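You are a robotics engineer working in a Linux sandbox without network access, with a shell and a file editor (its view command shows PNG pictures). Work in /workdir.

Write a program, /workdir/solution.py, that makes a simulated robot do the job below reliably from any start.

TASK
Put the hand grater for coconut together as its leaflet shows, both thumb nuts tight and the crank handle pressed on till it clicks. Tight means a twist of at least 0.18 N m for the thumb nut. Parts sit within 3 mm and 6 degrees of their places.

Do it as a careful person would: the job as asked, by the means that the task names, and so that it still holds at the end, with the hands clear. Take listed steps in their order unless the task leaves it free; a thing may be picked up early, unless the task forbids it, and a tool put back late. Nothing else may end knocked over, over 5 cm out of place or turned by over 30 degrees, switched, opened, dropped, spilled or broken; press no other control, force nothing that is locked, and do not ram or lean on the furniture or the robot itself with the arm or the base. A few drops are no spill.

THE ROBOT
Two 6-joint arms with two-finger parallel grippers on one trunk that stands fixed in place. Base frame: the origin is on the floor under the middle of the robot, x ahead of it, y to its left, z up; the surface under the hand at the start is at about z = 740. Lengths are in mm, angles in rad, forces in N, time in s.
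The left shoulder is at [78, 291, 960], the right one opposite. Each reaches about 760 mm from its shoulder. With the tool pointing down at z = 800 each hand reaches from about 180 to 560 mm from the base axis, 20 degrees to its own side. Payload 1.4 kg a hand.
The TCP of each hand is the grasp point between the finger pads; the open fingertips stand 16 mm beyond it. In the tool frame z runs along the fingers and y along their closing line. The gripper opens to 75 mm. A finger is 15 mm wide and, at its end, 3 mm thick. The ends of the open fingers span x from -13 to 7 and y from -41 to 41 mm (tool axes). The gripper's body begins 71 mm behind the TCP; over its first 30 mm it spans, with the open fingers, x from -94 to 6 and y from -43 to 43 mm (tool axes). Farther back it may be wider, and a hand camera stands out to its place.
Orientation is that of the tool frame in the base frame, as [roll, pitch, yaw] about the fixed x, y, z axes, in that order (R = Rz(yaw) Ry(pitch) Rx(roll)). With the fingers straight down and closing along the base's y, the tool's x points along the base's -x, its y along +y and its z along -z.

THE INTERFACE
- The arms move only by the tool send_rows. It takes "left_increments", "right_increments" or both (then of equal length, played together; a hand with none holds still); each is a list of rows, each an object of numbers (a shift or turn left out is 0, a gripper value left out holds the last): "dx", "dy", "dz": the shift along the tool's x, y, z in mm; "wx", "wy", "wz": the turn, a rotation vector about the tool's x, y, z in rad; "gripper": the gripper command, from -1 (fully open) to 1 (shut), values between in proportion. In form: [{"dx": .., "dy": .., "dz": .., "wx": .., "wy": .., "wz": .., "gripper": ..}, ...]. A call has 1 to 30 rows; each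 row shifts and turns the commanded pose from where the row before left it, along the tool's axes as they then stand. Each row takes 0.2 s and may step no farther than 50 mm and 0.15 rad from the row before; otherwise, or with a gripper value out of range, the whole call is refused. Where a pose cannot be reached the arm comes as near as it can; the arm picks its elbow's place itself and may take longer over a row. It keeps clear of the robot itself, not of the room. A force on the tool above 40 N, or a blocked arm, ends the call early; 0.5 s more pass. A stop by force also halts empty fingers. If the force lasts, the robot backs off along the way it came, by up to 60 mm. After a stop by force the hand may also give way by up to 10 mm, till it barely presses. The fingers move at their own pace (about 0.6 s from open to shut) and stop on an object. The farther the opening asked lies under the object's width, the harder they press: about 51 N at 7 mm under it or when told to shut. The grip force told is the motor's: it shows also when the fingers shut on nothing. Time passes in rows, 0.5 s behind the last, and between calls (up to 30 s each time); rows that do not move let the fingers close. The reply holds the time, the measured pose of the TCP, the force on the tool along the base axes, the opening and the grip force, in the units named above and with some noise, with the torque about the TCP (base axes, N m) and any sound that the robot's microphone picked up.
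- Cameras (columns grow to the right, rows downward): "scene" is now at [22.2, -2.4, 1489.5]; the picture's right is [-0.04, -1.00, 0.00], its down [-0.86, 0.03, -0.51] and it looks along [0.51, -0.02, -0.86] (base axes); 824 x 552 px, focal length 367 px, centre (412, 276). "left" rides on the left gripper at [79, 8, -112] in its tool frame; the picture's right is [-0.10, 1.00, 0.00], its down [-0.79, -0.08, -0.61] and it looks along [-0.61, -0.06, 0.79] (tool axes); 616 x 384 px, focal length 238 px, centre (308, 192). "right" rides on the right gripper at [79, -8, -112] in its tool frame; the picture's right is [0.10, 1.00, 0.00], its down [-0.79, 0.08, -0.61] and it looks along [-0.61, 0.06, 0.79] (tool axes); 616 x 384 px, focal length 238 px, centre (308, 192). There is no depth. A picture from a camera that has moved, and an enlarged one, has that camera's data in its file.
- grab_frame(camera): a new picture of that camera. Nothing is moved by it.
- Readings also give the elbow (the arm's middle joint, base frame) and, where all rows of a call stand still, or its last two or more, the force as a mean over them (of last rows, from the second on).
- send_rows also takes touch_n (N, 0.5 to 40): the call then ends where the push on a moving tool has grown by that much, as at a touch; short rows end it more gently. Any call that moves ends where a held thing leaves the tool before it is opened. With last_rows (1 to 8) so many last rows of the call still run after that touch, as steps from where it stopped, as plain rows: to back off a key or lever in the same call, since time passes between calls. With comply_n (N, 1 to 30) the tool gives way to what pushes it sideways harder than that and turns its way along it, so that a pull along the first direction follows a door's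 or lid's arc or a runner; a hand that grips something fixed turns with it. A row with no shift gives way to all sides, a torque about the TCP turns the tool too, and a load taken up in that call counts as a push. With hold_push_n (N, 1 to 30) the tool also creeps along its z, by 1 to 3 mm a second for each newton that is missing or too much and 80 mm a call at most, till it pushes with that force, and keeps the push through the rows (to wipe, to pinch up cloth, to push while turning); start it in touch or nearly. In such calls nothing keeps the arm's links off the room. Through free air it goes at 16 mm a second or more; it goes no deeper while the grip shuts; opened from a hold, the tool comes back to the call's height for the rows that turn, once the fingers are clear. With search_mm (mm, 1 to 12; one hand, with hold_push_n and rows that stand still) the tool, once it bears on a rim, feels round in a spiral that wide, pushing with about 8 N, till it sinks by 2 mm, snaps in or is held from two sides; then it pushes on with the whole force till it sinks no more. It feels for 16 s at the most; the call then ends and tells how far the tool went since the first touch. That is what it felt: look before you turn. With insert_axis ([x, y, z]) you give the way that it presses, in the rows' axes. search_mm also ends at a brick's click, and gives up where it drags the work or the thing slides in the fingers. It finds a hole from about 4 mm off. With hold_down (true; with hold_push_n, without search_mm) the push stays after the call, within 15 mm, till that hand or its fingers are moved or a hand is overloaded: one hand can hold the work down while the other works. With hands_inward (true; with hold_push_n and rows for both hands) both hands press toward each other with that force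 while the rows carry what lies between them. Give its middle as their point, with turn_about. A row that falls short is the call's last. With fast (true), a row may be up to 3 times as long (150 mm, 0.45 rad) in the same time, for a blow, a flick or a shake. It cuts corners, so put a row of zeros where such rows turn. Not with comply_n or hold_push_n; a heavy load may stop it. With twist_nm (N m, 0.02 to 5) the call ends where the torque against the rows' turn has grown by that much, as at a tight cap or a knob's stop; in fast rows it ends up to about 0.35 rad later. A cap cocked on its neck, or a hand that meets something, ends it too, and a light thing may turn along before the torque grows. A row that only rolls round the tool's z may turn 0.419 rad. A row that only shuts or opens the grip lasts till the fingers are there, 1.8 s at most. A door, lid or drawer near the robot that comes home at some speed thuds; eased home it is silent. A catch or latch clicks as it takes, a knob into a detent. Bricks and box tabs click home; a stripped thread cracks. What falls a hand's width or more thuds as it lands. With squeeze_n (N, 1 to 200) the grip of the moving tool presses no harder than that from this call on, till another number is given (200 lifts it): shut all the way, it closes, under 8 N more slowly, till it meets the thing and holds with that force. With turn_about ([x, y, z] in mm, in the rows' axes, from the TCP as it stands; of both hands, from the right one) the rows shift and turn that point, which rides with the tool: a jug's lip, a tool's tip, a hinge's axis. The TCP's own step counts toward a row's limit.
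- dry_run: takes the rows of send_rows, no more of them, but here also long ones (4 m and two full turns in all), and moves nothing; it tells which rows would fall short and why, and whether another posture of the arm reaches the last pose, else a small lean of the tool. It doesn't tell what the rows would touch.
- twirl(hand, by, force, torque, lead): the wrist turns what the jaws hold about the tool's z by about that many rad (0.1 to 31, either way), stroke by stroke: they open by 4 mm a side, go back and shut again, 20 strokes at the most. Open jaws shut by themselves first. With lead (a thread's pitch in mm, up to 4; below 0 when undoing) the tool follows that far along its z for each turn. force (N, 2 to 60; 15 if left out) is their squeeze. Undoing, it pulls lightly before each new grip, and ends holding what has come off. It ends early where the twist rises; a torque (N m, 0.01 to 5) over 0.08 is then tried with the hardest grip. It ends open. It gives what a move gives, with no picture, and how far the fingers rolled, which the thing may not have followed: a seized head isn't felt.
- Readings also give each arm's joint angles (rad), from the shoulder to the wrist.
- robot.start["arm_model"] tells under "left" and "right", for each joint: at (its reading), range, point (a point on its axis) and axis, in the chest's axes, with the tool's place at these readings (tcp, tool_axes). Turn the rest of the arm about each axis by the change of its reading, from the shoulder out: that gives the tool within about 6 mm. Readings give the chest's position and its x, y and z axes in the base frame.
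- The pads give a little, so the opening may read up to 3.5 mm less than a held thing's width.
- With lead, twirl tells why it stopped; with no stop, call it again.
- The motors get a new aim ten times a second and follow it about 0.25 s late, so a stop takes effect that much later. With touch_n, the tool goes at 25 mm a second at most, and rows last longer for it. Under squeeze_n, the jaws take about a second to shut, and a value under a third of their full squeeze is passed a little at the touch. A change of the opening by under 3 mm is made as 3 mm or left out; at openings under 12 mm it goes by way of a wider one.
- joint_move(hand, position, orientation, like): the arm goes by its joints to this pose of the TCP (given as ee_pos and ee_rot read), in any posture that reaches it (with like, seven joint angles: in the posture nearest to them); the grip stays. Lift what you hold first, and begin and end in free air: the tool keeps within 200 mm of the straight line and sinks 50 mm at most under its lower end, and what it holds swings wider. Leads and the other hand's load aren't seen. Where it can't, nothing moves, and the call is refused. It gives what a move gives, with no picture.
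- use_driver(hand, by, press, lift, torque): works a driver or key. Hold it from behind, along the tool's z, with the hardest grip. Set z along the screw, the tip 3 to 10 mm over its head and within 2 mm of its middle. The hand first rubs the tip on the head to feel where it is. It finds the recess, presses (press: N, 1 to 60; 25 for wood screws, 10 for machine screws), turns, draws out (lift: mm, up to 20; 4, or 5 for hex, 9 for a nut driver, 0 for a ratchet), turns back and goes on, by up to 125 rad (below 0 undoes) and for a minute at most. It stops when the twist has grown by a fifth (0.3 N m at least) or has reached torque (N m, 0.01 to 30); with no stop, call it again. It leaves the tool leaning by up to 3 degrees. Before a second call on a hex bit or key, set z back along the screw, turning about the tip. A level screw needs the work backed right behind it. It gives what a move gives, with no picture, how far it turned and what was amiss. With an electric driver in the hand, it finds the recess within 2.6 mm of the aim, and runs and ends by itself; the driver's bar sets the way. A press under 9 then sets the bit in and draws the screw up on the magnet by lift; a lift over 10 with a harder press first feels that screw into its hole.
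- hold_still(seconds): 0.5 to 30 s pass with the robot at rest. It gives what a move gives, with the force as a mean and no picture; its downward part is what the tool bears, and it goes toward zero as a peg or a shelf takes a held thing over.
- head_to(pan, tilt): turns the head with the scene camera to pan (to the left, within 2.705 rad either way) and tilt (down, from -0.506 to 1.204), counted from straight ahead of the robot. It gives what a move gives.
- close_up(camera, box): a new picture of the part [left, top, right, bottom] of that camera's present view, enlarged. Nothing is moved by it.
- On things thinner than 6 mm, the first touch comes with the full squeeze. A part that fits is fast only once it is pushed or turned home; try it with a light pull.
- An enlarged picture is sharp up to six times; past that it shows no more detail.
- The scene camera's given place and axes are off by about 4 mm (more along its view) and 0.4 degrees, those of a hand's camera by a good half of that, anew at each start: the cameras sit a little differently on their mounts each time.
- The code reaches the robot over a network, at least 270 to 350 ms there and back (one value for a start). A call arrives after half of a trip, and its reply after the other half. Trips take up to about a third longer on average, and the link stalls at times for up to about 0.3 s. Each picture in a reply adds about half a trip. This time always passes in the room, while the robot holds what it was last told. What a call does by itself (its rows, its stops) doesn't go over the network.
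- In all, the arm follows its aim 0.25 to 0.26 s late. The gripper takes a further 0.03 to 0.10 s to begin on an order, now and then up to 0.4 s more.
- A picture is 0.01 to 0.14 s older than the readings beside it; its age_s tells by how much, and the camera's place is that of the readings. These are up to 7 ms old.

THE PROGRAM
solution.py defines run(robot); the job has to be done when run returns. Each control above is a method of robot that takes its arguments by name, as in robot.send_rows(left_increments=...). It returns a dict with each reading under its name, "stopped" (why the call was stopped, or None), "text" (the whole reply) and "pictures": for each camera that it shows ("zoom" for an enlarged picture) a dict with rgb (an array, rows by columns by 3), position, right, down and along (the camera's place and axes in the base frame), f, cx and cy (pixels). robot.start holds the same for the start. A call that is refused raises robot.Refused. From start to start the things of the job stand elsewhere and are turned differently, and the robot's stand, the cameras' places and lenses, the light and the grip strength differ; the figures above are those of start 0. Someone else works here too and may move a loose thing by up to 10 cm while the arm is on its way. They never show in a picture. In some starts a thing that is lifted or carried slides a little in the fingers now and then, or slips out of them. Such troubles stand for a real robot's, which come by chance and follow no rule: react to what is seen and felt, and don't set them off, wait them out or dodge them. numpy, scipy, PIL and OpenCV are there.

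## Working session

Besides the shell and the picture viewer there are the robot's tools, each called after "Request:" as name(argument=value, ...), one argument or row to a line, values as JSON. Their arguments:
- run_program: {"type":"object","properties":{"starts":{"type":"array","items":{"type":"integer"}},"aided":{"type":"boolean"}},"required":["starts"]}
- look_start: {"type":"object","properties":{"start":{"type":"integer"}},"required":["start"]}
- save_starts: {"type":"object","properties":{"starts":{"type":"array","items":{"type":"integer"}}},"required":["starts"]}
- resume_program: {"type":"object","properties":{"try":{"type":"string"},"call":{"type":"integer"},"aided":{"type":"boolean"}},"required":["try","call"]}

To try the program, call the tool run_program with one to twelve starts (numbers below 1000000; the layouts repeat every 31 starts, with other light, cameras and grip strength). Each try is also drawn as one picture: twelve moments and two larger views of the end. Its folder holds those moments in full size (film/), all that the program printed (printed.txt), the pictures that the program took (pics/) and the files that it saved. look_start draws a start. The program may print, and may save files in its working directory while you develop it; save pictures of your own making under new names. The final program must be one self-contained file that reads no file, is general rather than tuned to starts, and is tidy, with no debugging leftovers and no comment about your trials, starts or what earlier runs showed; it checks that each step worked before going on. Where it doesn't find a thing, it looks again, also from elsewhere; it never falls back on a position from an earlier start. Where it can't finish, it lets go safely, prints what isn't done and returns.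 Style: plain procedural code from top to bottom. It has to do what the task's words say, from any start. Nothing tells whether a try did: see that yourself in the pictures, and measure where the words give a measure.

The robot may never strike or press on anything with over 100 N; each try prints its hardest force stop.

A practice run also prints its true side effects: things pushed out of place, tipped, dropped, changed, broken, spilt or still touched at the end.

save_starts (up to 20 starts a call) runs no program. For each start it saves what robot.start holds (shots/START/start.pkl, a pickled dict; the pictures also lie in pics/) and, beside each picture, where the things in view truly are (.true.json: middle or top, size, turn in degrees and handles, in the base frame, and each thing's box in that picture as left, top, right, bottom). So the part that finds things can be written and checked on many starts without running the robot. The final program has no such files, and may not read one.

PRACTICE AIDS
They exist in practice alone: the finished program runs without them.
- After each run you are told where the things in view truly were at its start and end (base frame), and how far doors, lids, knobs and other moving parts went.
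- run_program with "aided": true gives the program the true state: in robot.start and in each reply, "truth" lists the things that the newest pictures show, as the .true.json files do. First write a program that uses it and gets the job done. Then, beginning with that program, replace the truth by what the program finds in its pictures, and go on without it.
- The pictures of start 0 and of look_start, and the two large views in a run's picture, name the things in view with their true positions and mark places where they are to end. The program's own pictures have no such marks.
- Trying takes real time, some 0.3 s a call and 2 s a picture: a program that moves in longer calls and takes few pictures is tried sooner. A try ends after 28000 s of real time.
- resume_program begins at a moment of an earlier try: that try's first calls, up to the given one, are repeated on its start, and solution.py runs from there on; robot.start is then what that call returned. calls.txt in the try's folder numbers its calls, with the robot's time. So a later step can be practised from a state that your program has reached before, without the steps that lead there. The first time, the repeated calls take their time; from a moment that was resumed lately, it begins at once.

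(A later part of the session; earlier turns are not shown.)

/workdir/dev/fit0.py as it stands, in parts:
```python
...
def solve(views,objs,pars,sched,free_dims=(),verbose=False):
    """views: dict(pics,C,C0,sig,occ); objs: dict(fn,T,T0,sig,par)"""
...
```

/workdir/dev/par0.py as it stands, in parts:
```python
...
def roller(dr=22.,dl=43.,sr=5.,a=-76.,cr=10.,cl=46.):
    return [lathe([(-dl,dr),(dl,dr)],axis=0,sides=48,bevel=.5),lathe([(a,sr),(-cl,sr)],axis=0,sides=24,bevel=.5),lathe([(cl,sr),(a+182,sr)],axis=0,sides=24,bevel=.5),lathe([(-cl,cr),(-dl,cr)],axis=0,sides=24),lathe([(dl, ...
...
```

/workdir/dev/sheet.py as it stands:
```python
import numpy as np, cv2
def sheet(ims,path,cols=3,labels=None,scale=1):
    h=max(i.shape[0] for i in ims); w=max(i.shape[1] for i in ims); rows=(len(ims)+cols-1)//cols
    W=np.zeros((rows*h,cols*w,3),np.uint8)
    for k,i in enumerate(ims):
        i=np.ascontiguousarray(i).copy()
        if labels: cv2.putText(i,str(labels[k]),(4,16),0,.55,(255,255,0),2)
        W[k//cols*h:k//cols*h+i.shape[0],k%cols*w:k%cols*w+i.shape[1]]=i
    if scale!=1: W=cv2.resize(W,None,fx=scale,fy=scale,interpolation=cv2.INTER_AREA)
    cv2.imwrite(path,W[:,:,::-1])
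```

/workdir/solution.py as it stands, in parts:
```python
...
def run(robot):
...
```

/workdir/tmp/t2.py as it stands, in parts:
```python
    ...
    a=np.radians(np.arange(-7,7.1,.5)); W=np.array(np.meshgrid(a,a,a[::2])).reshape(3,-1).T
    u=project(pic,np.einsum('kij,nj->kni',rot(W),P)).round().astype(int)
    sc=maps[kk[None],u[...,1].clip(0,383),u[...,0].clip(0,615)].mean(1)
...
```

View /workdir/start0/pics/000_scene.png

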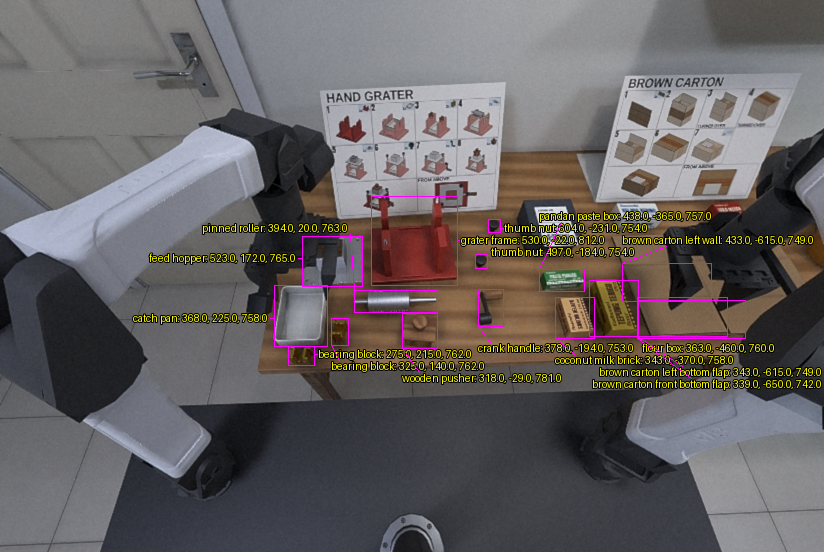

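```bash
cd /workdir; cat > tmp/k1.py <<'E'
import pickle,numpy as np
np.set_printoptions(precision=3,suppress=True,linewidth=200)
s=pickle.load(open('shots/0/start.pkl','rb'))
print(s.keys())
for h in ('left','right'):
    m=s['arm_model'][h]
    for k,v in m.items():
        if isinstance(v,list) and isinstance(v[0],dict):
            for j in v: print(j)
        else: print(k,v)
for i in range(20):
    s=pickle.load(open(f'shots/{i}/start.pkl','rb'))
    print(i,s['chest position'],np.array(s['chest axes'])[0],s['left_ee_pos'],s['right_ee_pos'],np.round(s['pictures']['scene']['position']),round(s['pictures']['left']['f'],1),round(s['pictures']['right']['f'],1))
E
python tmp/k1.py; cat tmp/t5.py | head -60
```

```text
dict_keys(['stopped', 'text', 'time', 'left_ee_pos', 'left_ee_rot', 'left_ft_force', 'left_torque', 'left_gripper_width', 'left_grasp_force', 'left_joint angles', 'left_elbow', 'right_ee_pos', 'right_ee_rot', 'right_ft_force', 'right_torque', 'right_gripper_width', 'right_grasp_force', 'right_joint angles', 'right_elbow', 'chest position', 'chest axes', 'head pan, tilt', 'pictures', 'arm_model'])
at [0.47421, 0.15882, 0.0, 1.61565, 1.3631, 1.56626, 0.47333]
range [[-2.58309, 3.01942], [-1.53589, 2.05949], [0.0, 0.0], [0.03491, 3.05433], [-1.53589, 1.53589], [0.03491, 3.10669], [-2.05949, 2.05949]]
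point [[60.0, 300.0, -40.9], [77.8, 290.8, 0.0], [77.8, 290.8, 0.0], [114.9, 271.8, 260.7], [339.2, 156.7, 269.9], [374.6, 138.5, 196.1], [339.5, 156.4, 160.6]]
axis [[0.0, 0.0, -1.0], [0.4566, 0.8897, 0.0], [0.0, 0.0, 0.0], [0.4566, 0.8897, 0.0], [0.4566, 0.8897, 0.0], [0.8897, -0.4566, 0.004], [-0.0015, 0.0058, 1.0]]
slides [False, False, False, False, False, False, False]
tcp [295.7, 155.7, 29.5]
tool_axes [[-1.0, 0.001, -0.0015], [0.001, 1.0, -0.0058], [0.0015, -0.0058, -1.0]]
at [-0.57788, 0.06964, 0.0, 1.72351, 1.34198, 1.58197, -0.57648]
range [[-2.58309, 3.01942], [-1.53589, 2.05949], [0.0, 0.0], [0.03491, 3.05433], [-1.53589, 1.53589], [0.03491, 3.10669], [-2.05949, 2.05949]]
point [[60.0, -300.0, -40.9], [76.8, -310.9, 0.0], [76.8, -310.9, 0.0], [92.1, -320.9, 263.4], [303.4, -458.7, 267.9], [336.9, -480.6, 194.1], [303.8, -459.4, 158.6]]
axis [[0.0, 0.0, 1.0], [0.5462, 0.8376, 0.0], [0.0, 0.0, 0.0], [0.5462, 0.8376, 0.0], [0.5462, 0.8376, 0.0], [-0.8376, 0.5462, -0.0064], [-0.0007, -0.0128, -0.9999]]
slides [False, False, False, False, False, False, False]
tcp [259.7, -461.0, 27.6]
tool_axes [[-1.0, 0.0014, 0.0007], [0.0014, 0.9999, -0.0128], [-0.0007, -0.0128, -0.9999]]
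0 [-0.0, -0.1, 959.9] [1. 0. 0.] [295.7, 155.8, 989.5] [259.9, -460.9, 987.5] [  22.   -2. 1490.] 238.5 238.5
1 [-0.0, -0.0, 960.2] [1. 0. 0.] [262.4, 73.5, 988.7] [251.6, -471.3, 1017.4] [  21.    0. 1488.] 238.5 238.5
2 [-0.2, 0.1, 960.1] [1. 0. 0.] [290.4, 165.2, 989.5] [311.2, -120.8, 989.3] [ -484. -2121.  1258.] 238.5 238.5
3 [-0.0, 0.1, 960.0] [1. 0. 0.] [270.9, 40.5, 989.9] [299.4, -256.5, 1011.8] [-282. 1318. 1001.] 238.5 238.5
4 [0.1, 0.0, 960.0] [1. 0. 0.] [306.3, 302.2, 988.5] [259.4, -346.1, 989.0] [-169.  610. 2213.] 238.5 238.5
5 [-0.0, 0.0, 960.1] [1. 0. 0.] [335.1, 208.6, 989.7] [259.6, -82.7, 989.5] [-213. 1403. 1186.] 238.5 238.5
6 [-0.1, 0.1, 960.0] [1. 0. 0.] [291.0, 165.8, 988.3] [312.1, -119.5, 988.1] [-238. 1460. 1067.] 238.5 238.5
7 [0.1, 0.1, 959.9] [1. 0. 0.] [310.3, 124.3, 989.7] [272.1, -446.7, 1007.4] [  377. -2669.  1212.] 238.5 238.5
8 [-0.1, -0.1, 960.0] [1. 0. 0.] [257.1, 93.0, 1028.7] [301.2, -141.6, 988.4] [-197. 1354. 1196.] 238.5 238.5
9 [-0.0, 0.0, 960.1] [1. 0. 0.] [265.4, 68.0, 989.8] [318.9, -232.7, 1028.8] [  62. 1246. 1251.] 238.5 238.5
10 [-0.1, -0.0, 960.0] [1. 0. 0.] [325.9, 356.2, 989.2] [316.7, -347.4, 983.7] [   5.   55. 1497.] 238.5 238.5
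11 [0.1, -0.1, 960.1] [1. 0. 0.] [298.5, 150.0, 988.0] [305.9, -133.4, 988.3] [-262. 1418. 1181.] 238.5 238.5
12 [0.1, 0.0, 960.0] [1. 0. 0.] [158.7, 542.5, 984.7] [393.4, -301.7, 884.2] [-248. 1780. 1129.] 238.5 238.5
13 [0.0, -0.0, 960.0] [1. 0. 0.] [284.0, 430.2, 986.1] [236.6, -491.1, 987.7] [-791.  860. 2142.] 238.5 238.5
14 [0.1, 0.0, 959.9] [1. 0. 0.] [320.7, 320.4, 988.4] [273.4, 1.9, 987.8] [  15.   30. 1489.] 238.5 238.5
15 [0.1, 0.0, 960.0] [1. 0. 0.] [308.3, 125.4, 988.7] [304.7, -143.2, 989.8] [  22.    9. 1490.] 238.5 238.5
16 [-0.1, 0.0, 960.0] [1. 0. 0.] [341.4, 286.0, 988.1] [308.5, -378.4, 985.6] [  14.   26. 1487.] 238.5 238.5
17 [-0.1, -0.1, 960.0] [1. 0. 0.] [260.6, 74.5, 989.3] [303.7, -251.6, 988.3] [ -20. 1273. 1025.] 238.5 238.5
18 [0.1, -0.1, 960.0] [1. 0. 0.] [253.9, 301.5, 1011.0] [273.5, -8.3, 988.2] [ -59. 1575. 1175.] 238.5 238.5
19 [-0.1, -0.0, 959.9] [1. 0. 0.] [266.0, 64.8, 989.6] [330.7, -215.2, 989.6] [  23.    2. 1490.] 238.5 238.5
import sys; sys.path.insert(0,'/workdir/dev')
from fit0 import *
from scipy.optimize import least_squares
np.set_printoptions(precision=2,suppress=True,linewidth=200)
pars,objs,Cs,Cs0=pickle.load(open('tmp/fit2.pkl','rb'))
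views=load_views('runs/004_start0')[:34]
st=pickle.load(open('shots/0/start.pkl','rb'))
J=[0,1,3,4,5,6]
def chain(h,q):
    m=st['arm_model'][h]; T=pose((0,0,960)); ax=[];pt=[];Ts=[]
    for j in J:
        a=np.array(m['axis'][j]);a=a/np.linalg.norm(a);p=np.array(m['point'][j]); ax.append(T[:3,:3]@a); pt.append(apply(T,p))
        R=rot(a*(q[j]-m['at'][j])); T=T@pose(p-R@p,R); Ts.append(T)
    u,_,v=np.linalg.svd(np.array(m['tool_axes']).T)
    return np.array(ax),np.array(pt),T@pose(m['tcp'],u@v)
for h in ('left','right'):
    V=[(v,C) for v,C in zip(views,Cs) if v['h']==h]
    rows=[]
    for v,C in V:
        s=v['state']; q=s[h+'_joint angles']; ax,pt,Tf=chain(h,q)
        Tr=pose(s[h+'_ee_pos'],Rotation.from_euler('xyz',s[h+'_ee_rot']).as_matrix())
        M=inv(Tr)@v['C0']
        rows.append((ax,pt,Tr,v['C0'],C,q))
        #print(Tf[:3,3]-Tr[:3,3],np.degrees(rotvec(Tf[:3,:3]@Tr[:3,:3].T)),M[:3,3],np.degrees(rotvec(M[:3,:3])))
    def torque(ax,pt,Tr):
        ms=[(1,(pt[1]+pt[2])/2,1.3),(2,(pt[2]+pt[3])/2,1.0),(3,pt[4],.45),(4,pt[5],.4),(5,apply(Tr,[-44,0,-95]),.8)]
        return np.array([sum(np.dot(ax[j],np.cross(c-pt[j],[0,0,-9.81*m]))/1000 for k,c,m in ms if k>=j) for j in range(6)])
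    def pred(x,r,mode):
        ax,pt,Tr,C0,C,q=r; tq=torque(ax,pt,Tr)
        dq=x[:6].copy()
        if mode>0: dq+=x[12:18]*tq
        if mode>1: dq+=x[18:24]*np.tanh(tq/.05)
        T=np.eye(4)
        for a,p,d in zip(ax,pt,dq): R=rot(a*d); T=T@pose(p-R@p,R)
        return T@C0@twist(x[6:12])
    sig=np.r_[[.05]*6,[2]*3,[.004]*3,[.02]*6,[.02]*6]
    for mode in range(3):
        def res(x):
            o=[]
            for r in rows:
                D=inv(pred(x,r,mode))@r[4]; o+=list(D[:3,3]/.5)+list(rotvec(D[:3,:3])/.002)
            return np.r_[o,x/sig]
        s=least_squares(res,np.zeros(24),loss='soft_l1'); e=s.fun[:-24].reshape(-1,6)*np.r_[[.5]*3,[.002*57.3]*3]
        print(h,mode,'rms',e.std(0),'b',np.degrees(s.x[:6]),'mount',s.x[6:9],np.degrees(s.x[9:12]),'k',np.degrees(s.x[12:18]),'bl',np.degrees(s.x[18:]))
    # per-view joint errors with mount from the last fit
    for r in rows:
        x=s.x.copy()
        def f(d):
            x[:6]=d; D=inv(pred(x,r,0))@r[4]; return np.r_[D[:3,3],rotvec(D[:3,:3])*300]
        print(np.degrees(least_squares(f,np.zeros(6)).x),torque(*r[:3]),np.array(r[5])[J])
```

```bash
cd /workdir; mkdir -p src; cat > src/m1_geometry.py <<'E'
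# ---------------------------------------------------------------- geometry

def rot(w):
    return cv2.Rodrigues(np.asarray(w, float))[0]


def rotvec(R):
    return Rotation.from_matrix(R).as_rotvec()


def unit(v):
    return v / np.maximum(np.linalg.norm(v, axis=-1, keepdims=True), 1e-12)


def pose(p=(0, 0, 0), w=(0, 0, 0)):
    """A 4x4 pose from a shift and a rotation vector."""
    T = np.eye(4)
    T[:3, :3], T[:3, 3] = rot(w), p
    return T


def twist(x):
    return pose(x[:3], x[3:])


def untwist(T):
    return np.r_[T[:3, 3], rotvec(T[:3, :3])]


def apply(T, P):
    """Points P under a pose, or under a stack of poses."""
    P = np.asarray(P, float)
    if P.ndim == 1:
        return T[..., :3, :3] @ P + T[..., :3, 3]
    return P @ np.swapaxes(T[..., :3, :3], -1, -2) + T[..., None, :3, 3]


def shifted(T, d):
    """A pose, or a stack of poses, shifted along the outer axes."""
    T = T.copy()
    T[..., :3, 3] += d
    return T


def axes(x, y, z, p):
    T = np.eye(4)
    T[:3] = np.c_[x, y, z, p]
    return T


def gap(A, B):
    """Distance and angle between two poses."""
    d = untwist(inv(A) @ B)
    return norm(d[:3]), norm(d[3:])


def loft(rings, paint='steel', bevel=0., crease=.6):
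    """A convex solid through rings of corners: its face planes, and its edges with their two faces."""
    rings = np.asarray(rings, float)
    corners, after = rings.reshape(-1, 3), np.roll(rings, -1, 1)
    middle = corners.mean(0)
    sides = unit(np.cross(after[1:] - rings[:-1], rings[1:] - after[:-1]))
    sides *= np.sign(np.sum(sides * (rings[:-1] + after[1:] - 2 * middle), -1))[..., None]
    caps = [unit(np.cross(ring, np.roll(ring, -1, 0)).sum(0)) for ring in (rings[0], rings[-1])]
    caps = [n * np.sign(n @ (ring.mean(0) - middle)) for n, ring in zip(caps, (rings[0], rings[-1]))]
    faces = np.concatenate([np.tile(caps[0], rings[:1, :, :1].shape), sides, np.tile(caps[1], rings[:1, :, :1].shape)])
    a, b, n1, n2 = [np.concatenate(pair).reshape(-1, 3) for pair in (
        (rings, rings[:-1]), (after, rings[1:]), (faces[:-1], np.roll(sides, 1, 1)), (faces[1:], sides))]
    normals = np.concatenate([sides.reshape(-1, 3), caps])
    return Bag(a=a, b=b, n1=n1, n2=n2, sharp=np.sum(n1 * n2, 1) < np.cos(crease), normals=normals,
               offsets=(corners @ normals.T).max(0), corners=corners, middle=middle,
               radius=norm(corners - middle, axis=1).max(), paint=paint, bevel=bevel)


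def prism(outline, low, high, axis=2, **look):
    return loft([np.insert(np.asarray(outline, float), axis, h, axis=1) for h in (low, high)], **look)


def box(x0, x1, y0, y1, z0, z1, **look):
    return prism([(x0, y0), (x1, y0), (x1, y1), (x0, y1)], z0, z1, **look)


def lathe(profile, at=(0, 0), axis=2, sides=24, **look):
    """A round solid from (height, radius) pairs."""
    t = np.arange(sides) * 2 * np.pi / sides
    return loft([np.insert(np.c_[np.cos(t), np.sin(t)] * r + at, axis, h, axis=1) for h, r in profile], **look)


def clearance(solids, P, far=40.):
    """About how far each point lies outside the solids (below 0 inside), up to far."""
    d = np.full(len(P), far)
    for s in solids:
        near = np.flatnonzero(np.sum((P - s.middle) ** 2, 1) < (s.radius + far) ** 2)
        if len(near):
            d[near] = np.minimum(d[near], (P[near] @ s.normals.T - s.offsets).max(1))
    return d


def hidden(solids, P, eye, margin):
    """Which of the sight lines from P to eye pass through a solid that is grown by margin."""
    hit = np.zeros(len(P), bool)
    rays = unit(P - eye)
    for s in solids:
        to = s.middle - eye
        near = np.flatnonzero(~hit & (to @ to - (rays @ to) ** 2 < (s.radius + 2 * abs(margin)) ** 2))
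        if len(near):
            a, b = P[near] @ s.normals.T - s.offsets - margin, s.normals @ eye - s.offsets - margin
            t = a / np.where(np.abs(a - b) < 1e-9, 1e-9, a - b)
            enter = np.where(a > 0, np.where(b <= 0, t, 9), 0).max(1)
            hit[near] = enter < np.where((a <= 0) & (b > 0), t, 1).min(1)
    return hit


def shape(solids, step=1.5):
    """A body made of solids: points along its true edges, without the seams between the solids."""
    columns = []
    for s in solids:
        length = norm(s.b - s.a, axis=1)
        count = np.maximum(1, np.round(length / step)).astype(int)
        e = np.repeat(np.arange(len(count)), count)
        along = (np.concatenate([np.arange(k) for k in count]) + .5) / count[e]
        columns.append((s.a[e] + along[:, None] * (s.b - s.a)[e], unit(s.b - s.a)[e], s.n1[e], s.n2[e], s.sharp[e],
                        (length / count)[e], np.full(len(e), s.bevel), np.full(len(e), PAINTS.index(s.paint))))
    p, t, n1, n2, sharp, length, bevel, paint = [np.concatenate(c) for c in zip(*columns)]
    hollow, left, right = [clearance(solids, p + .2 * unit(d), 1.) < 0 for d in (n1 + n2, n1 - n2, n2 - n1)]
    k = np.where(hollow, (left != right) & sharp, ~left & ~right)
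    return Bag(solids=solids, corners=np.concatenate([s.corners for s in solids]), p=p[k], t=t[k], n1=n1[k], n2=n2[k],
               sharp=sharp[k], length=length[k], bevel=(bevel * ~hollow)[k], hollow=hollow[k], paint=paint[k])


E
cat > src/m0_head.py <<'E'
"""Puts the hand grater for coconut together in the order of its leaflet.

The hand cameras find the parts and measure them against models of their edges. Each measure also
corrects a model of how the soft arms' true poses differ from their readings. Lengths are in mm.
"""
from types import SimpleNamespace as Bag

import cv2
import numpy as np
from numpy.linalg import inv, norm
from scipy.spatial.transform import Rotation

TABLE = 740.
HANDS = ('left', 'right')
PAINTS = ('red', 'brass', 'black', 'steel', 'wood')
UP = np.array([0., 0., 1.])
DEG = np.pi / 180

# What is known while the program runs; run() fills it.
now = Bag()


E
cat > src/m2_parts.py <<'E'
# ---------------------------------------------------------------- the parts

def frame_solids():
    """x runs along the roller."""
    solids = [box(-100, 100, -80, 80, 0, 14, paint='red', bevel=1.5)]
    for s in (1, -1):
        solids.append(box(s * 52, s * 68, -68, 68, 14, 81.6, paint='red', bevel=.7))
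        for t in (1, -1):
            pillar = [(t * 14.5, 81.6), (t * 68, 81.6), (t * 68, 127.6), (t * 17.5, 127.6), (t * 14.5, 124.6)]
            solids.append(prism(pillar, s * 52, s * 68, axis=0, paint='red', bevel=.7))
        solids.append(lathe([(127.6, 3), (143, 3), (144, 2)], at=(s * 60, s * 55), sides=12))
        solids.append(box(-30, 30, s * 67, s * 71, 14, 17, paint='red', bevel=.5))
    return solids


def pan_solids():
    def rounded(x, y, r):
        t = np.linspace(0, np.pi / 2, 5)
        return np.concatenate([np.c_[np.cos(t + k * np.pi / 2), np.sin(t + k * np.pi / 2)] * r + (a * (x - r), b * (y - r))
                               for k, (a, b) in enumerate([(1, 1), (-1, 1), (-1, -1), (1, -1)])])
    outer, inner = rounded(48, 65, 10), rounded(45.3, 62.3, 7.3)
    return [prism(inner, 0, 2.7)] + [prism([outer[k - 1], outer[k], inner[k], inner[k - 1]], 0, 36, bevel=.5)
                                     for k in range(len(outer))]


def block_solids():
    look = dict(paint='brass', bevel=.3)
    solids = [box(-8.7, 8.7, -6.5, 6.5, 0, 12, **look)]
    for t in (1, -1):
        solids.append(prism([(t * 6.5, 0), (t * 14, 0), (t * 14, 44), (t * 9.5, 44), (t * 6.5, 40)], -8.7, 8.7, axis=0, **look))
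        solids += [box(s * 8.7, s * 11.5, t * 10, t * 20, 0, 44, **look) for s in (1, -1)]
    return solids


def roller_solids():
    """x runs from the drum's middle to the long end."""
    return [lathe([(a, r), (b, r)], axis=0, sides=sides, bevel=.4) for a, b, r, sides in (
        (-44.5, 44.5, 23, 36), (-47, -44.5, 11, 24), (44.5, 47, 11, 24), (-76, -47, 6, 20), (47, 106, 6, 20))]


def hopper_solids():
    solids = [box(-70, 70, -68, -25.5, 0, 2.5, bevel=.2), box(-70, 70, 25.5, 68, 0, 2.5, bevel=.2)]
    for s in (1, -1):
        solids += [box(s * 30.5, s * 70, -25.5, 25.5, 0, 2.5, bevel=.2), box(-33, 33, s * 25.5, s * 28, 2.5, 50, bevel=.3),
                   box(s * 30.5, s * 33, -25.5, 25.5, 2.5, 50, bevel=.3)]
    return solids


def nut_solids():
    return [lathe([(0, 7.8), (14, 7.8)], paint='black', bevel=.5), lathe([(14, 13.4), (28, 13.4)], paint='black', bevel=.7)]


def crank_solids():
    """x runs from the bore's mouth outward; the arm hangs along -z."""
    return [lathe([(0, 13.1), (25, 13.1)], axis=0, paint='black', bevel=.7),
            box(18.4, 25, -6.8, 6.8, -65, -11.3, paint='black', bevel=.7),
            lathe([(25, 7), (29, 9.7), (65, 9.7), (69, 7)], at=(0, -55), axis=0, paint='wood', crease=1.2)]


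def pusher_solids():
    knob = [(63, 9), (64, 12), (66, 14.2), (69, 15), (76, 15), (79, 14.2), (81, 12), (82, 9)]
    return [box(-27.5, 27.5, -24, 24, 0, 46, paint='wood', bevel=1.5), box(-34, 34, -29, 29, 46, 52, paint='wood', bevel=1.5),
            lathe([(52, 9), (63, 9)], paint='wood', sides=16), lathe(knob, paint='wood')]


SHAPES = {kind: shape(solids()) for kind, solids in dict(
    frame=frame_solids, pan=pan_solids, block=block_solids, roller=roller_solids, hopper=hopper_solids,
    nut=nut_solids, crank=crank_solids, pusher=pusher_solids).items()}
NAMES = ('frame', 'pan', 'block 1', 'block 2', 'roller', 'hopper', 'nut 1', 'nut 2', 'crank', 'pusher')


def kind_of(name):
    return name.split()[0]


E
cat > tmp/m1.py <<'E'
import sys; sys.path.insert(0,'/workdir/dev')
import pickle,numpy as np
exec(open('src/m0_head.py').read()+open('src/m1_geometry.py').read()+open('src/m2_parts.py').read())
for k,m in SHAPES.items(): print(k,len(m.p),len(m.solids))
pars,objs,Cs,Cs0=pickle.load(open('tmp/fit2.pkl','rb'))
for o in objs: print(o['name'],np.round(untwist(o['T']),2))
L=pickle.load(open('runs/004_start0/log.pkl','rb'))
for e in L:
    if e['pics']: print(e['n'],e['name'],e['args'],np.round(e['state'][e['args']['camera']+'_ee_pos']) if e['args']['camera']!='scene' else '',end=' | ')
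E
time python tmp/m1.py | cut -c1-3000
```

```text
frame 3488 11
pan 1152 21
block 952 7
roller 3868 5
hopper 1630 8
nut 576 2
crank 1482 3
pusher 1720 4
frame [530.85 -21.73 740.    -0.     0.    -1.53]
pan [367.72 225.38 740.     0.     0.     1.57]
block [ 2.7420e+02  2.1529e+02  7.4000e+02 -0.0000e+00 -0.0000e+00 -9.0000e-02]
block [325.01 140.47 740.     0.    -0.     1.46]
roller [394.06  35.01 762.93  -0.    -0.    -1.57]
hopper [523.56 172.6  740.     0.    -0.    -1.53]
pusher [317.31 -29.42 740.    -0.     0.     1.45]
nut [ 497.07 -184.85  740.      0.     -0.     -0.  ]
nut [ 604.23 -231.78  740.      0.     -0.      0.  ]
crank [ 346.63 -162.78  752.94    1.19   -1.09   -1.14]
2 grab_frame {'camera': 'left'} [378. 230. 900.] | 3 close_up {'camera': 'left', 'box': [169, 13, 435, 179]} [378. 230. 900.] | 5 grab_frame {'camera': 'left'} [333. 139. 832.] | 6 close_up {'camera': 'left', 'box': [217, 67, 400, 181]} [333. 139. 832.] | 8 grab_frame {'camera': 'left'} [330. 141. 826.] | 9 close_up {'camera': 'left', 'box': [198, 46, 400, 172]} [330. 141. 826.] | 11 grab_frame {'camera': 'left'} [291. 214. 832.] | 12 close_up {'camera': 'left', 'box': [198, 20, 410, 152]} [291. 214. 832.] | 14 grab_frame {'camera': 'left'} [495. 174. 864.] | 15 close_up {'camera': 'left', 'box': [153, 15, 456, 205]} [495. 174. 864.] | 17 grab_frame {'camera': 'left'} [402.  63. 938.] | 19 grab_frame {'camera': 'left'} [402.  20. 862.] | 20 close_up {'camera': 'left', 'box': [171, 8, 441, 177]} [402.  20. 862.] | 22 grab_frame {'camera': 'left'} [399.  18. 944.] | 24 grab_frame {'camera': 'left'} [478.  18. 955.] | 25 close_up {'camera': 'left', 'box': [265, 35, 399, 119]} [478.  18. 955.] | 26 close_up {'camera': 'left', 'box': [255, 66, 405, 160]} [478.  18. 955.] | 28 grab_frame {'camera':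 'left'} [519.  36. 937.] | 29 close_up {'camera': 'left', 'box': [211, 37, 395, 152]} [519.  36. 937.] | 31 grab_frame {'camera': 'left'} [483. 102. 941.] | 32 close_up {'camera': 'left', 'box': [230, 97, 412, 211]} [483. 102. 941.] | 34 grab_frame {'camera': 'left'} [507.  92. 948.] | 35 close_up {'camera': 'left', 'box': [222, 86, 413, 205]} [507.  92. 948.] | 37 grab_frame {'camera': 'left'} [399. 111. 948.] | 39 grab_frame {'camera': 'left'} [416. 100. 936.] | 41 grab_frame {'camera': 'left'} [362.  51. 993.] | 43 grab_frame {'camera': 'left'} [344.  55. 999.] | 45 grab_frame {'camera': 'left'} [ 348.  250. 1000.] | 47 grab_frame {'camera': 'left'} [448. 299. 952.] | 49 grab_frame {'camera': 'left'} [304. 352. 947.] | 51 grab_frame {'camera': 'right'} [ 376. -195.  899.] | 53 grab_frame {'camera': 'right'} [ 384. -192.  821.] | 54 close_up {'camera': 'right', 'box': [192, 57, 416, 196]} [ 384. -192.  821.] | 56 grab_frame {'camera': 'right'} [ 381. -195.  819.] | 57 close_up {'camera': 'right', 'box': [188, 30, 433, 183]} [ 381. -195.  819.] | 59 grab_frame {'camera': 'right'} [ 489. -184.  811.] | 60 close_up {'camera': 'right', 'box': [234, 76, 386, 172]} [ 489. -184.  811.] | 62 grab_frame {'camera': 'right'} [ 491. -185.  808.] | 63 close_up {'camera': 'right', 'box': [225, 54, 396, 160]} [ 491. -185.  808.] | 65 grab_frame {'camera': 'right'} [ 399. -150.  902.] | 67 grab_frame {'camera': 'right'} [331. -29. 901.] | 68 close_up {'camera': 'right', 'box': [180, 0, 435, 159]} [331. -29. 901.] | 70 grab_frame {'camera': 'right'} [300. -29. 878.] | 71 close_up {'camera': 'right', 'box': [154, 0, 438, 177]} [300. -29. 878.] | 73 grab_frame {'camera': 'right'} [397. -59. 952.] | 75 grab_frame {'camera': 'right'} [479. -83. 948.] | 77 grab_frame {'camera': 'right'} [520.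 -81. 942.] | 78 close_up {'camera': 'right', 'box': [218, 31, 400, 144]} [520. -81. 94
real	0m1.074s
user	0m0.649s
sys	0m0.219s
```

```bash
cd /workdir; cat > src/m3_arms.py <<'E'
# ---------------------------------------------------------------- the arms

ARM_BASE = {'left': pose((60, 300, 960)), 'right': pose((60, -300, 960))}
UPPER_ARM, FOREARM, WRIST, CROOK = 264., 252.3, 73.8, .2402
TCP = np.array([44., 0., 166.6])
JOINT_LOW = np.array([-2.58, -1.536, CROOK, -1.536, -1.536, -2.059])
JOINT_HIGH = np.array([2.58, 2.059, 3.054, 1.536, 1.536, 2.059])


def chain(q):
    """The tool's pose over the arm's base."""
    return (pose(w=(0, 0, q[0])) @ pose((20, 0, 0), (0, q[1], 0)) @ pose((0, 0, UPPER_ARM), (0, q[2] - CROOK, 0))
            @ pose((0, 0, FOREARM), (0, q[3] + CROOK, 0)) @ pose((0, 0, WRIST), (q[4], 0, 0))
            @ pose(w=(0, 0, q[5])) @ pose(TCP))


def joints(T):
    """The joint angles for a tool pose, or a stack of them, over the arm's base. Out of reach, the elbow overstretches."""
    W, x, z = apply(T, -TCP), T[..., :3, 0], T[..., :3, 2]
    turn = np.arctan2(W[..., 1], W[..., 0])
    c, s = np.cos(turn), np.sin(turn)
    lean = np.arctan2(z[..., 0] * c + z[..., 1] * s, z[..., 2]) % (2 * np.pi)
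    r, h = np.hypot(W[..., 0], W[..., 1]) - 20 - WRIST * np.sin(lean), W[..., 2] - WRIST * np.cos(lean)
    k = (r * r + h * h - UPPER_ARM ** 2 - FOREARM ** 2) / (2 * UPPER_ARM * FOREARM)
    bend = np.arccos(np.clip(k, -1, 1))
    shoulder = np.arctan2(r, h) - np.arctan2(FOREARM * np.sin(bend), UPPER_ARM + FOREARM * np.cos(bend))
    ex = np.stack([np.cos(lean) * c, np.cos(lean) * s, -np.sin(lean)], -1)
    return np.stack([turn, shoulder, bend + CROOK - np.sqrt(2 * np.maximum(k - 1, 0)), lean - shoulder - bend - CROOK,
                     np.arcsin(np.clip(z[..., 0] * s - z[..., 1] * c, -1, 1)),
                     np.arctan2(np.sum(x * np.cross(z, ex), -1), np.sum(x * ex, -1))], -1)


def gripper_solids(opening):
    solids = [box(-94, 10, -43, 43, -88, -63), box(-94, -74, -30, 30, -110, -88),
              lathe([(-190, 30), (-88, 30)], at=(-42, 0), sides=8), box(-14, 80, -14, 14, -128, -112)]
    for s in (1, -1):
        rings = [[(x, s * (opening / 2 + y), z) for x, y in ((6, 0), (6, thick), (back, thick), (back, 0))]
                 for z, back, thick in ((16, -7, 2.5), (0, -19, 5), (-15, -33, 8), (-33, -50, 16), (-53, -94, 24), (-63, -94, 24))]
        solids += [loft(pair) for pair in zip(rings, rings[1:])]
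    return solids


# ---------------------------------------------------------------- what is known, as one Kalman filter
#
# For each hand: steady errors of its joints, passing errors of its joints, a shift of its base and a shift
# of its camera. For each part: a shift from its noted pose, which is told on the table, the frame or a hand.

SLOT = {name: slice(a, a + n) for name, a, n in
        [(hand, 24 * i, 24) for i, hand in enumerate(HANDS)] + [(name, 48 + 6 * i, 6) for i, name in enumerate(NAMES)]}
PASSING = np.array([.15, .2, .2, .25, .3, .4]) * DEG
ON_TABLE = np.array([3, 3, .3, .004, .004, .06])


def read_pose(reply, hand):
    return pose(reply[hand + '_ee_pos'], Rotation.from_euler('xyz', reply[hand + '_ee_rot']).as_rotvec())


def camera_pose(picture):
    u, _, v = np.linalg.svd(np.c_[picture['right'], picture['down'], picture['along']])
    return axes(*(u @ v).T, picture['position'])


def begin(robot):
    start = robot.start
    now.robot, now.reply, now.parts = robot, start, {}
    now.x = np.zeros(SLOT[NAMES[-1]].stop)
    now.P = np.zeros((len(now.x), len(now.x)))
    now.read = {hand: read_pose(start, hand) for hand in HANDS}
    now.mount = {hand: inv(now.read[hand]) @ camera_pose(start['pictures'][hand]) for hand in HANDS}
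    now.seen_at = {hand: read_joints(hand) for hand in HANDS}
    for hand in HANDS:
        now.P[SLOT[hand], SLOT[hand]] = np.diag(np.r_[[2.5 * DEG] * 6, PASSING, [25] * 3, [DEG] * 3, [1.5] * 3, [.2 * DEG] * 3] ** 2)
        H = slope(lambda: tool(hand), [hand])
        absorb(H, np.diag([1 / 12 ** 2] * 3 + [0] * 3), np.zeros(6))


def read_joints(hand):
    return joints(inv(ARM_BASE[hand]) @ now.read[hand])


def arm_errors(hand):
    k = now.x[SLOT[hand]]
    return ARM_BASE[hand] @ twist(k[12:18]), k[:6] + k[6:12]


def tool(hand):
    """Where the tool truly is."""
    base, errors = arm_errors(hand)
    return base @ chain(read_joints(hand) + errors)


def mount(hand):
    return now.mount[hand] @ twist(now.x[SLOT[hand]][18:])


def camera(hand):
    return tool(hand) @ mount(hand)


def as_read(hand, T):
    """What the readings will tell when the tool truly is at T."""
    base, errors = arm_errors(hand)
    return ARM_BASE[hand] @ chain(joints(inv(base) @ T) - errors)


def joint_room(hand, T):
    """How far the joints stay from their limits (rad) at a true tool pose, or at each of a stack of them."""
    base, errors = arm_errors(hand)
    true = joints(inv(base) @ T)
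    room = np.minimum(true - errors - JOINT_LOW, JOINT_HIGH - true + errors)
    room[..., 2] = np.minimum(room[..., 2], true[..., 2] - CROOK) / 2 - .1
    return room.min(-1)


def where(name):
    """The pose of a part, a tool or the table."""
    if name == 'table':
        return np.eye(4)
    return tool(name) if name in HANDS else where(now.parts[name].on) @ relative(name)


def relative(name):
    return now.parts[name].pose @ twist(now.x[SLOT[name]])


def note(name, on, T, doubt):
    """Note a part anew at the pose T on its carrier, with that much doubt along and about its own axes."""
    now.parts[name] = Bag(on=on, pose=T, shape=SHAPES[kind_of(name)])
    k = SLOT[name]
    now.x[k] = now.P[k] = now.P[:, k] = 0
    now.P[k, k] = np.diag(np.square(doubt))


def doubt_more(name, doubt):
    now.P[SLOT[name], SLOT[name]] += np.diag(np.square(doubt))


def slope(pose_now, names):
    """How a pose changes, in its own axes, with the filter's numbers for these hands and parts."""
    H, back = np.zeros((6, len(now.x))), inv(pose_now())
    for name in set(names) & set(SLOT):
        for i in range(SLOT[name].start, SLOT[name].stop):
            now.x[i] += 1e-6
            D = back @ pose_now() / 1e-6
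            now.x[i] -= 1e-6
            H[:, i] = D[0, 3], D[1, 3], D[2, 3], D[2, 1], D[0, 2], D[1, 0]
    return H


def absorb(H, weight, pull):
    """Take in a measure of a pose, given by its information matrix and vector."""
    gain = now.P @ H.T @ inv(np.eye(6) + weight @ H @ now.P @ H.T)
    now.x += gain @ pull
    now.P -= gain @ weight @ H @ now.P
    now.P = (now.P + now.P.T) / 2


def fade(hand):
    """The passing errors of the joints change as the arm moves."""
    q = read_joints(hand)
    moved = norm(q - now.seen_at[hand])
    keep = np.exp(-moved / 1.2 - .1 * min(1, moved / .03))
    k = slice(SLOT[hand].start + 6, SLOT[hand].start + 12)
    now.x[k] *= keep
    now.P[k] *= keep
    now.P[:, k] *= keep
    now.P[k, k] += np.diag(PASSING ** 2) * (1 - keep ** 2)
    now.seen_at[hand] = q


E
cat > src/m4_vision.py <<'E'
# ---------------------------------------------------------------- measuring a part in a picture

def project(view, P):
    return P[..., :2] / np.maximum(P[..., 2:], 1) * view.f + view.centre


def as_view(hand, picture):
    """A picture made ready for measuring: log brightness, log colour, and the gripper that hides part of it."""
    now.read[hand] = camera_pose(picture) @ inv(now.mount[hand])
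    fade(hand)
    g = np.log(cv2.GaussianBlur(picture['rgb'].astype(np.float32), (0, 0), .7) + 18)
    return Bag(hand=hand, rgb=picture['rgb'], f=picture['f'], centre=np.array([picture['cx'], picture['cy']]) - .5,
               image=np.dstack([g.mean(2), 1.6 * (g[..., 0] - g[..., 1]), 1.2 * (g[..., 2] - g[..., 1])]), edges=None,
               read=now.read[hand], gripper=(gripper_solids(now.reply[hand + '_gripper_width']), inv(mount(hand)), 2.))


def edge_maps(view):
    """For eight directions, how clear an edge runs across that direction at each pixel."""
    if view.edges is None:
        gx, gy = [cv2.Sobel(view.image, cv2.CV_32F, a, 1 - a) / 4 for a in (1, 0)]
        xx, xy, yy = np.sum(gx * gx, 2), np.sum(gx * gy, 2), np.sum(gy * gy, 2)
        g = [np.sqrt(np.maximum(xx * c * c + 2 * xy * c * s + yy * s * s, 0))
             for c, s in np.float32([(np.cos(a), np.sin(a)) for a in np.arange(8) * np.pi / 8])]
        g = [np.maximum(g[k] - 1.5 * g[k - 4], 0) for k in range(8)]
        view.edges = np.array([cv2.GaussianBlur(cv2.dilate(e / (e + .1), np.ones((2, 2))), (0, 0), 1.1) for e in g])
    return view.edges


def edge_points(view, body, T, covers, spacing=4.):
    """The edges of a body at T (camera axes) that show: points in its axes, pixels and outward normals."""
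    eye = inv(T)[:3, 3]
    f1, f2 = np.sum((eye - body.p) * body.n1, 1) > 0, np.sum((eye - body.p) * body.n2, 1) > 0
    i = np.flatnonzero((f1 != f2) | (body.sharp & f1))
    sight = unit(eye - body.p[i])
    corner, out = unit(body.n1[i] + body.n2[i]), unit(np.cross(body.t[i], sight))
    out *= np.where(np.sum(out * corner, 1) < 0, -1, 1)[:, None]
    rim = (f1 != f2)[i] & ~body.hollow[i]
    P = body.p[i] + body.bevel[i, None] * (
        np.where(rim[:, None], out, corner) - corner / np.maximum(np.sum(corner * body.n1[i], 1), .3)[:, None])
    C = apply(T, P)
    u = project(view, C)
    run = (project(view, C + .1 * body.t[i] @ T[:3, :3].T) - u) * 10
    good = ((C[:, 2] > 20) & (u > 3).all(1) & (u < np.array(view.rgb.shape[1::-1]) - 4).all(1)
            & (np.abs(np.sum(sight * body.t[i], 1)) < .97))
    length = norm(run, axis=1) * body.length[i] * good
    k = np.flatnonzero(np.diff(np.floor(np.cumsum(length) / max(spacing, length.sum() / 900)), prepend=0) > 0)
    k = k[~hidden(body.solids, body.p[i[k]], eye, -.15)]
    for solids, S, margin in covers:
        k = k[~hidden(solids, apply(inv(S), C[k]), inv(S)[:3, 3], margin)]
    n = unit(run[k, ::-1] * (1, -1))
    n *= np.where(np.sum(n * (project(view, C[k] + .1 * out[k] @ T[:3, :3].T) - u[k]), 1) < 0, -1, 1)[:, None]
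    g = np.c_[n, -np.sum(n * C[k, :2], 1) / C[k, 2]] * (view.f / C[k, 2:]) @ T[:3, :3]
    return Bag(P=P[k], u=u[k], n=n, rim=rim[k], paint=body.paint[i[k]], slope=np.c_[g, np.cross(P[k], g)])


def edges_near(view, points, reach):
    """Offsets and strengths of the clearest edges along each point's normal."""
    steps = np.arange(-reach - 2, reach + 3)[None, :, None] * points.n[:, None] + points.u[:, None]
    along = points.n[:, None, ::-1] * (1, -1)
    line = sum(cv2.remap(view.image, np.float32(steps + k * along), None, cv2.INTER_LINEAR, borderMode=cv2.BORDER_REPLICATE)
               for k in range(-2, 3)) / 5
    g = norm(line[:, 2:] - line[:, :-2], axis=2)
    a, b, c = g[:, :-2], g[:, 1:-1], g[:, 2:]
    peak = np.where((b > a) & (b >= c), b, 0)
    offset = np.arange(-reach, reach + 1) + np.clip(.5 * (a - c) / np.minimum(a - 2 * b + c, -1e-6), -.5, .5)
    best = np.argsort(-peak, 1)[:, :4]
    peak = np.take_along_axis(peak, best, 1)
    return np.take_along_axis(offset, best, 1), peak ** 2 / (peak ** 2 + .06 ** 2)


def edge_score(view, u, n):
    """How well sets of pixels u lie on edges that have the normals n."""
    maps = edge_maps(view)
    way = np.round(np.arctan2(n[:, 1], n[:, 0]) * 8 / np.pi).astype(int) % 8
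    u = np.round(u).astype(int)
    return maps[way, u[..., 1].clip(0, maps.shape[1] - 1), u[..., 0].clip(0, maps.shape[2] - 1)].mean(-1)


def refine(view, body, T, expected, doubt, covers):
    """Draw the body from T onto the picture's edges. It is expected at a pose with that covariance."""
    for reach, blur in ((7, 2.4), (4, 1.2), (3, .8)):
        points = edge_points(view, body, T, covers)
        if len(points.u) < 12:
            return None
        offset, strength = edges_near(view, points, reach)
        J, prior, d = points.slope, untwist(inv(T) @ expected), np.zeros(6)
        for width in blur * np.linspace(1.6, 1, 5):
            w = strength * np.exp(-.5 * ((offset - (J @ d)[:, None]) / width) ** 2)
            w /= w.sum(1, keepdims=True) + .15
            weight, pull = .3 / width ** 2 * (J.T * w.sum(1)) @ J, .3 / width ** 2 * J.T @ (w * offset).sum(1)
            d = prior + doubt @ np.linalg.solve(np.eye(6) + weight @ doubt, pull - weight @ prior)
        T = T @ twist(d)
    off = untwist(inv(expected) @ T)
    return Bag(T=T, weight=weight, pull=pull - weight @ d + weight @ off, count=len(w), points=points, hits=w.sum(1),
               quality=w.sum(1).mean(), surprise=np.sqrt(off @ np.linalg.solve(doubt, off)))


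def match(view, body, expected, doubt, covers):
    """Find a body near its expected pose: a coarse search over the ways in which it is most in doubt, then refine."""
    points = edge_points(view, body, expected, covers)
    if len(points.u) < 12:
        return None
    root = np.linalg.cholesky(doubt)
    _, spread, ways = np.linalg.svd(points.slope @ root / np.sqrt(len(points.u)), full_matrices=False)
    starts = [np.zeros(6)]
    if spread[0] > 1:
        step = 1.3
        while np.prod(2 * np.floor(3 * spread / step) + 1) > 9000:
            step *= 1.1
        z = np.stack(np.meshgrid(*[np.arange(-k, k + 1) * step / s for s, k in zip(spread, np.floor(3 * spread / step))]), -1)
        z = z.reshape(-1, 6)
        z = z[norm(z, axis=1) < 3.6]
        shifts = z @ ways @ root.T
        few = slice(None, None, 1 + len(points.u) // 160)
        moved = np.einsum('kij,nj->kni', Rotation.from_rotvec(shifts[:, 3:]).as_matrix(), points.P[few]) + shifts[:, None, :3]
        score = edge_score(view, project(view, apply(expected, moved)), points.n[few]) * (1 - .01 * np.sum(z * z, 1))
        starts = []
        while len(starts) < 3 and score.max() > 0:
            best = score.argmax()
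            starts.append(shifts[best])
            score[(norm((z - z[best]) * spread, axis=1) < 2.5 * step) | (score < .75 * score[best])] = 0
    fits = [refine(view, body, expected @ twist(d), expected, doubt, covers) for d in starts]
    return max(filter(None, fits), key=lambda fit: fit.quality - .004 * fit.surprise ** 2, default=None)


def covers_in(view, name=None):
    """What may hide a part: the gripper and the other parts."""
    back = inv(camera(view.hand))
    return [view.gripper] + [(part.shape.solids, back @ where(other), .3) for other, part in now.parts.items() if other != name]


def measure(view, name):
    """Measure a part in a view and, if it is found there, take the measure in."""
    hand, part = view.hand, now.parts[name]

    def in_camera():
        return inv(camera(hand)) @ where(name)

    expected = in_camera()
    corners = apply(expected, part.shape.corners)
    u = project(view, corners)
    if corners[:, 2].max() < 30 or (u.max(0) < 0).any() or (u.min(0) > view.rgb.shape[1::-1]).any():
        return None
    H = slope(in_camera, [hand, name, part.on])
    size = np.ptp(part.shape.corners, axis=0).max()
    slack = np.diag(np.r_[[.25] * 3, [.35 / size] * 3] ** 2)
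    fit = match(view, part.shape, expected, H @ now.P @ H.T + slack, covers_in(view, name))
    if fit:
        fit.good = fit.quality > .45 and fit.surprise < 6
        if fit.good:
            loosen = inv(np.eye(6) + fit.weight @ slack)
            absorb(H, loosen @ fit.weight, loosen @ fit.pull)
    return fit


E
cat > dev/lib.py <<'E'
"""dev loader: exec the modules into the caller's globals"""
import glob,sys,pickle,json,time
sys.path.insert(0,'/workdir/dev')
def source(upto='z'):
    return [(f,open(f).read()) for f in sorted(glob.glob('/workdir/src/m*.py')) if f.split('/')[-1][:len(upto)]<=upto]
def load(g,upto='z'):
    for f,s in source(upto): exec(compile(s,f,'exec'),g)
    exec(compile(open('/workdir/dev/tools.py').read(),'/workdir/dev/tools.py','exec'),g)
E
cat > dev/tools.py <<'E'
import pickle,json,time,os
from sheet import sheet
np.set_printoptions(precision=2,suppress=True,linewidth=200)
TRUE_NAMES={'grater frame':'frame','catch pan':'pan','bearing block':'block','pinned roller':'roller','feed hopper':'hopper','wooden pusher':'pusher','crank handle':'crank','thumb nut':'nut'}
def truth_poses(things):
    out={};cnt={}
    for t in things:
        k=TRUE_NAMES.get(t['name'])
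        if not k or 'centre' not in t: continue
        n=k
        if k in('block','nut'): cnt[k]=cnt.get(k,0)+1; n=f'{k} {cnt[k]}'
        x,y,z=t['centre']; a=t['yaw']*DEG
        if k=='roller': T=pose((x,y,763),(0,0,a+np.pi/2))@pose((-15,0,0))
        elif k=='crank': T=pose((x,y,753.5),(0,0,a-np.pi/2))@pose(w=(88*DEG,0,0))@pose((-34.5,0,27))
        else: T=pose((x,y,740),(0,0,a))
        out[n]=T
    return out
def overlay(view,names=None,scale=1,poses=None):
    im=cv2.resize(view.rgb,None,fx=scale,fy=scale,interpolation=cv2.INTER_CUBIC).copy()
    for n in names or now.parts:
        T=poses[n] if poses else inv(camera(view.hand))@where(n)
        p=edge_points(view,SHAPES[kind_of(n)],T,covers_in(view,n),spacing=3/scale)
        for x,y in (p.u+.5)*scale-.5: im[int(round(y)),int(round(x))]=(0,255,255)
    return im
E
cat > tmp/v1.py <<'E'
import sys; sys.path.insert(0,'/workdir/dev')
import lib; lib.load(globals())
st=pickle.load(open('shots/0/start.pkl','rb'))
begin(Bag(start=st))
for h in HANDS:
    q=np.array(st[h+'_joint angles']); print(read_joints(h),q,gap(tool(h),now.read[h]))
for n,T in truth_poses(json.load(open('shots/0/pics/000_scene.true.json'))['things']).items(): note(n,'table',T,[1,1,.3,.004,.004,.015] if n not in('crank','roller') else [2,2,2,.05,.05,.05])
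L=pickle.load(open('runs/004_start0/log.pkl','rb')); ims=[];lab=[]
for e in L:
    if not e['pics'] or e['args']['camera']=='scene' or e['n']>95: continue
    h=e['args']['camera']; now.reply=e['state']; t=time.time()
    v=as_view(h,e['pics'].get(h) or e['pics']['zoom']); C0=tool(h); s=''
    for n in sorted(now.parts,key=lambda n:-np.ptp(now.parts[n].shape.corners,axis=0).max()):
        f=measure(v,n)
        if f: s+=f' {n[:3]} {f.count}/{f.quality:.2f}/{f.surprise:.1f}'+('' if f.good else '!')
    d=gap(C0,tool(h)); print(e['n'],h[0],e['name'][0],f'{time.time()-t:.1f}s {d[0]:.1f}mm {d[1]/DEG:.2f}',s)
    ims.append(overlay(v)); lab.append(e['n'])
for h in HANDS: k=now.x[SLOT[h]]; print(k[:6]/DEG,k[12:15],k[15:18]/DEG,k[18:21],k[21:]/DEG,np.sqrt(np.diag(now.P)[SLOT[h]][18:21]))
pickle.dump((ims,lab),open('tmp/ims.pkl','wb'))
E
python tmp/v1.py
```

```text
[-0.47  0.16  1.62  1.36  0.   -0.47] [0.47 0.16 0.   1.62 1.36 1.57 0.47] (np.float64(5.684341886080802e-14), np.float64(2.5640736387796373e-16))
[-0.58  0.07  1.72  1.34  0.01 -0.58] [-0.58  0.07  0.    1.72  1.34  1.58 -0.58] (np.float64(8.038873388460929e-14), np.float64(6.863987806346787e-17))
2 l g 0.1s 0.0mm 0.00 
3 l c 0.1s 0.0mm 0.00 
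5 l g 0.1s 0.0mm 0.00 
6 l c 0.0s 0.0mm 0.00 
8 l g 0.1s 0.0mm 0.00 
9 l c 0.1s 0.0mm 0.00 
11 l g 0.1s 0.0mm 0.00 
12 l c 0.0s 0.0mm 0.00 
14 l g 0.1s 0.0mm 0.00 
15 l c 0.0s 0.0mm 0.00 
17 l g 0.1s 0.0mm 0.00 
19 l g 0.1s 0.0mm 0.00 
20 l c 0.1s 0.0mm 0.00 
22 l g 0.1s 0.0mm 0.00 
24 l g 0.1s 0.0mm 0.00 
25 l c 0.0s 0.0mm 0.00 
26 l c 0.0s 0.0mm 0.00 
28 l g 0.1s 0.0mm 0.00 
29 l c 0.0s 0.0mm 0.00 
31 l g 0.1s 0.0mm 0.00 
32 l c 0.0s 0.0mm 0.00 
34 l g 0.1s 0.0mm 0.00 
35 l c 0.1s 0.0mm 0.00 
37 l g 0.1s 0.0mm 0.00 
39 l g 0.1s 0.0mm 0.00 
41 l g 0.1s 0.0mm 0.00 
43 l g 0.1s 0.0mm 0.00 
45 l g 0.1s 0.0mm 0.00 
47 l g 0.1s 0.0mm 0.00 
49 l g 0.1s 0.0mm 0.00 
51 r g 0.1s 0.0mm 0.00 
53 r g 0.1s 0.0mm 0.00 
54 r c 0.0s 0.0mm 0.00 
56 r g 0.0s 0.0mm 0.00 
57 r c 0.0s 0.0mm 0.00 
59 r g 0.1s 0.0mm 0.00 
60 r c 0.0s 0.0mm 0.00 
62 r g 0.1s 0.0mm 0.00 
63 r c 0.0s 0.0mm 0.00 
65 r g 0.1s 0.0mm 0.00 
67 r g 0.1s 0.0mm 0.00 
68 r c 0.1s 0.0mm 0.00 
70 r g 0.1s 0.0mm 0.00 
71 r c 0.1s 0.0mm 0.00 
73 r g 0.1s 0.0mm 0.00 
75 r g 0.1s 0.0mm 0.00 
77 r g 0.0s 0.0mm 0.00 
78 r c 0.0s 0.0mm 0.00 
80 r g 0.1s 0.0mm 0.00 
82 r g 0.1s 0.0mm 0.00 
84 r g 0.1s 0.0mm 0.00 
86 r g 0.1s 0.0mm 0.00 
88 r g 0.1s 0.0mm 0.00 
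90 r g 0.1s 0.0mm 0.00 
92 r g 0.1s 0.0mm 0.00 
94 r g 0.1s 0.0mm 0.00 
95 r c 0.1s 0.0mm 0.00 
[0. 0. 0. 0. 0. 0.] [0. 0. 0.] [0. 0. 0.] [0. 0. 0.] [0. 0. 0.] [1.5 1.5 1.5]
[0. 0. 0. 0. 0. 0.] [0. 0. 0.] [0. 0. 0.] [0. 0. 0.] [0. 0. 0.] [1.5 1.5 1.5]
```

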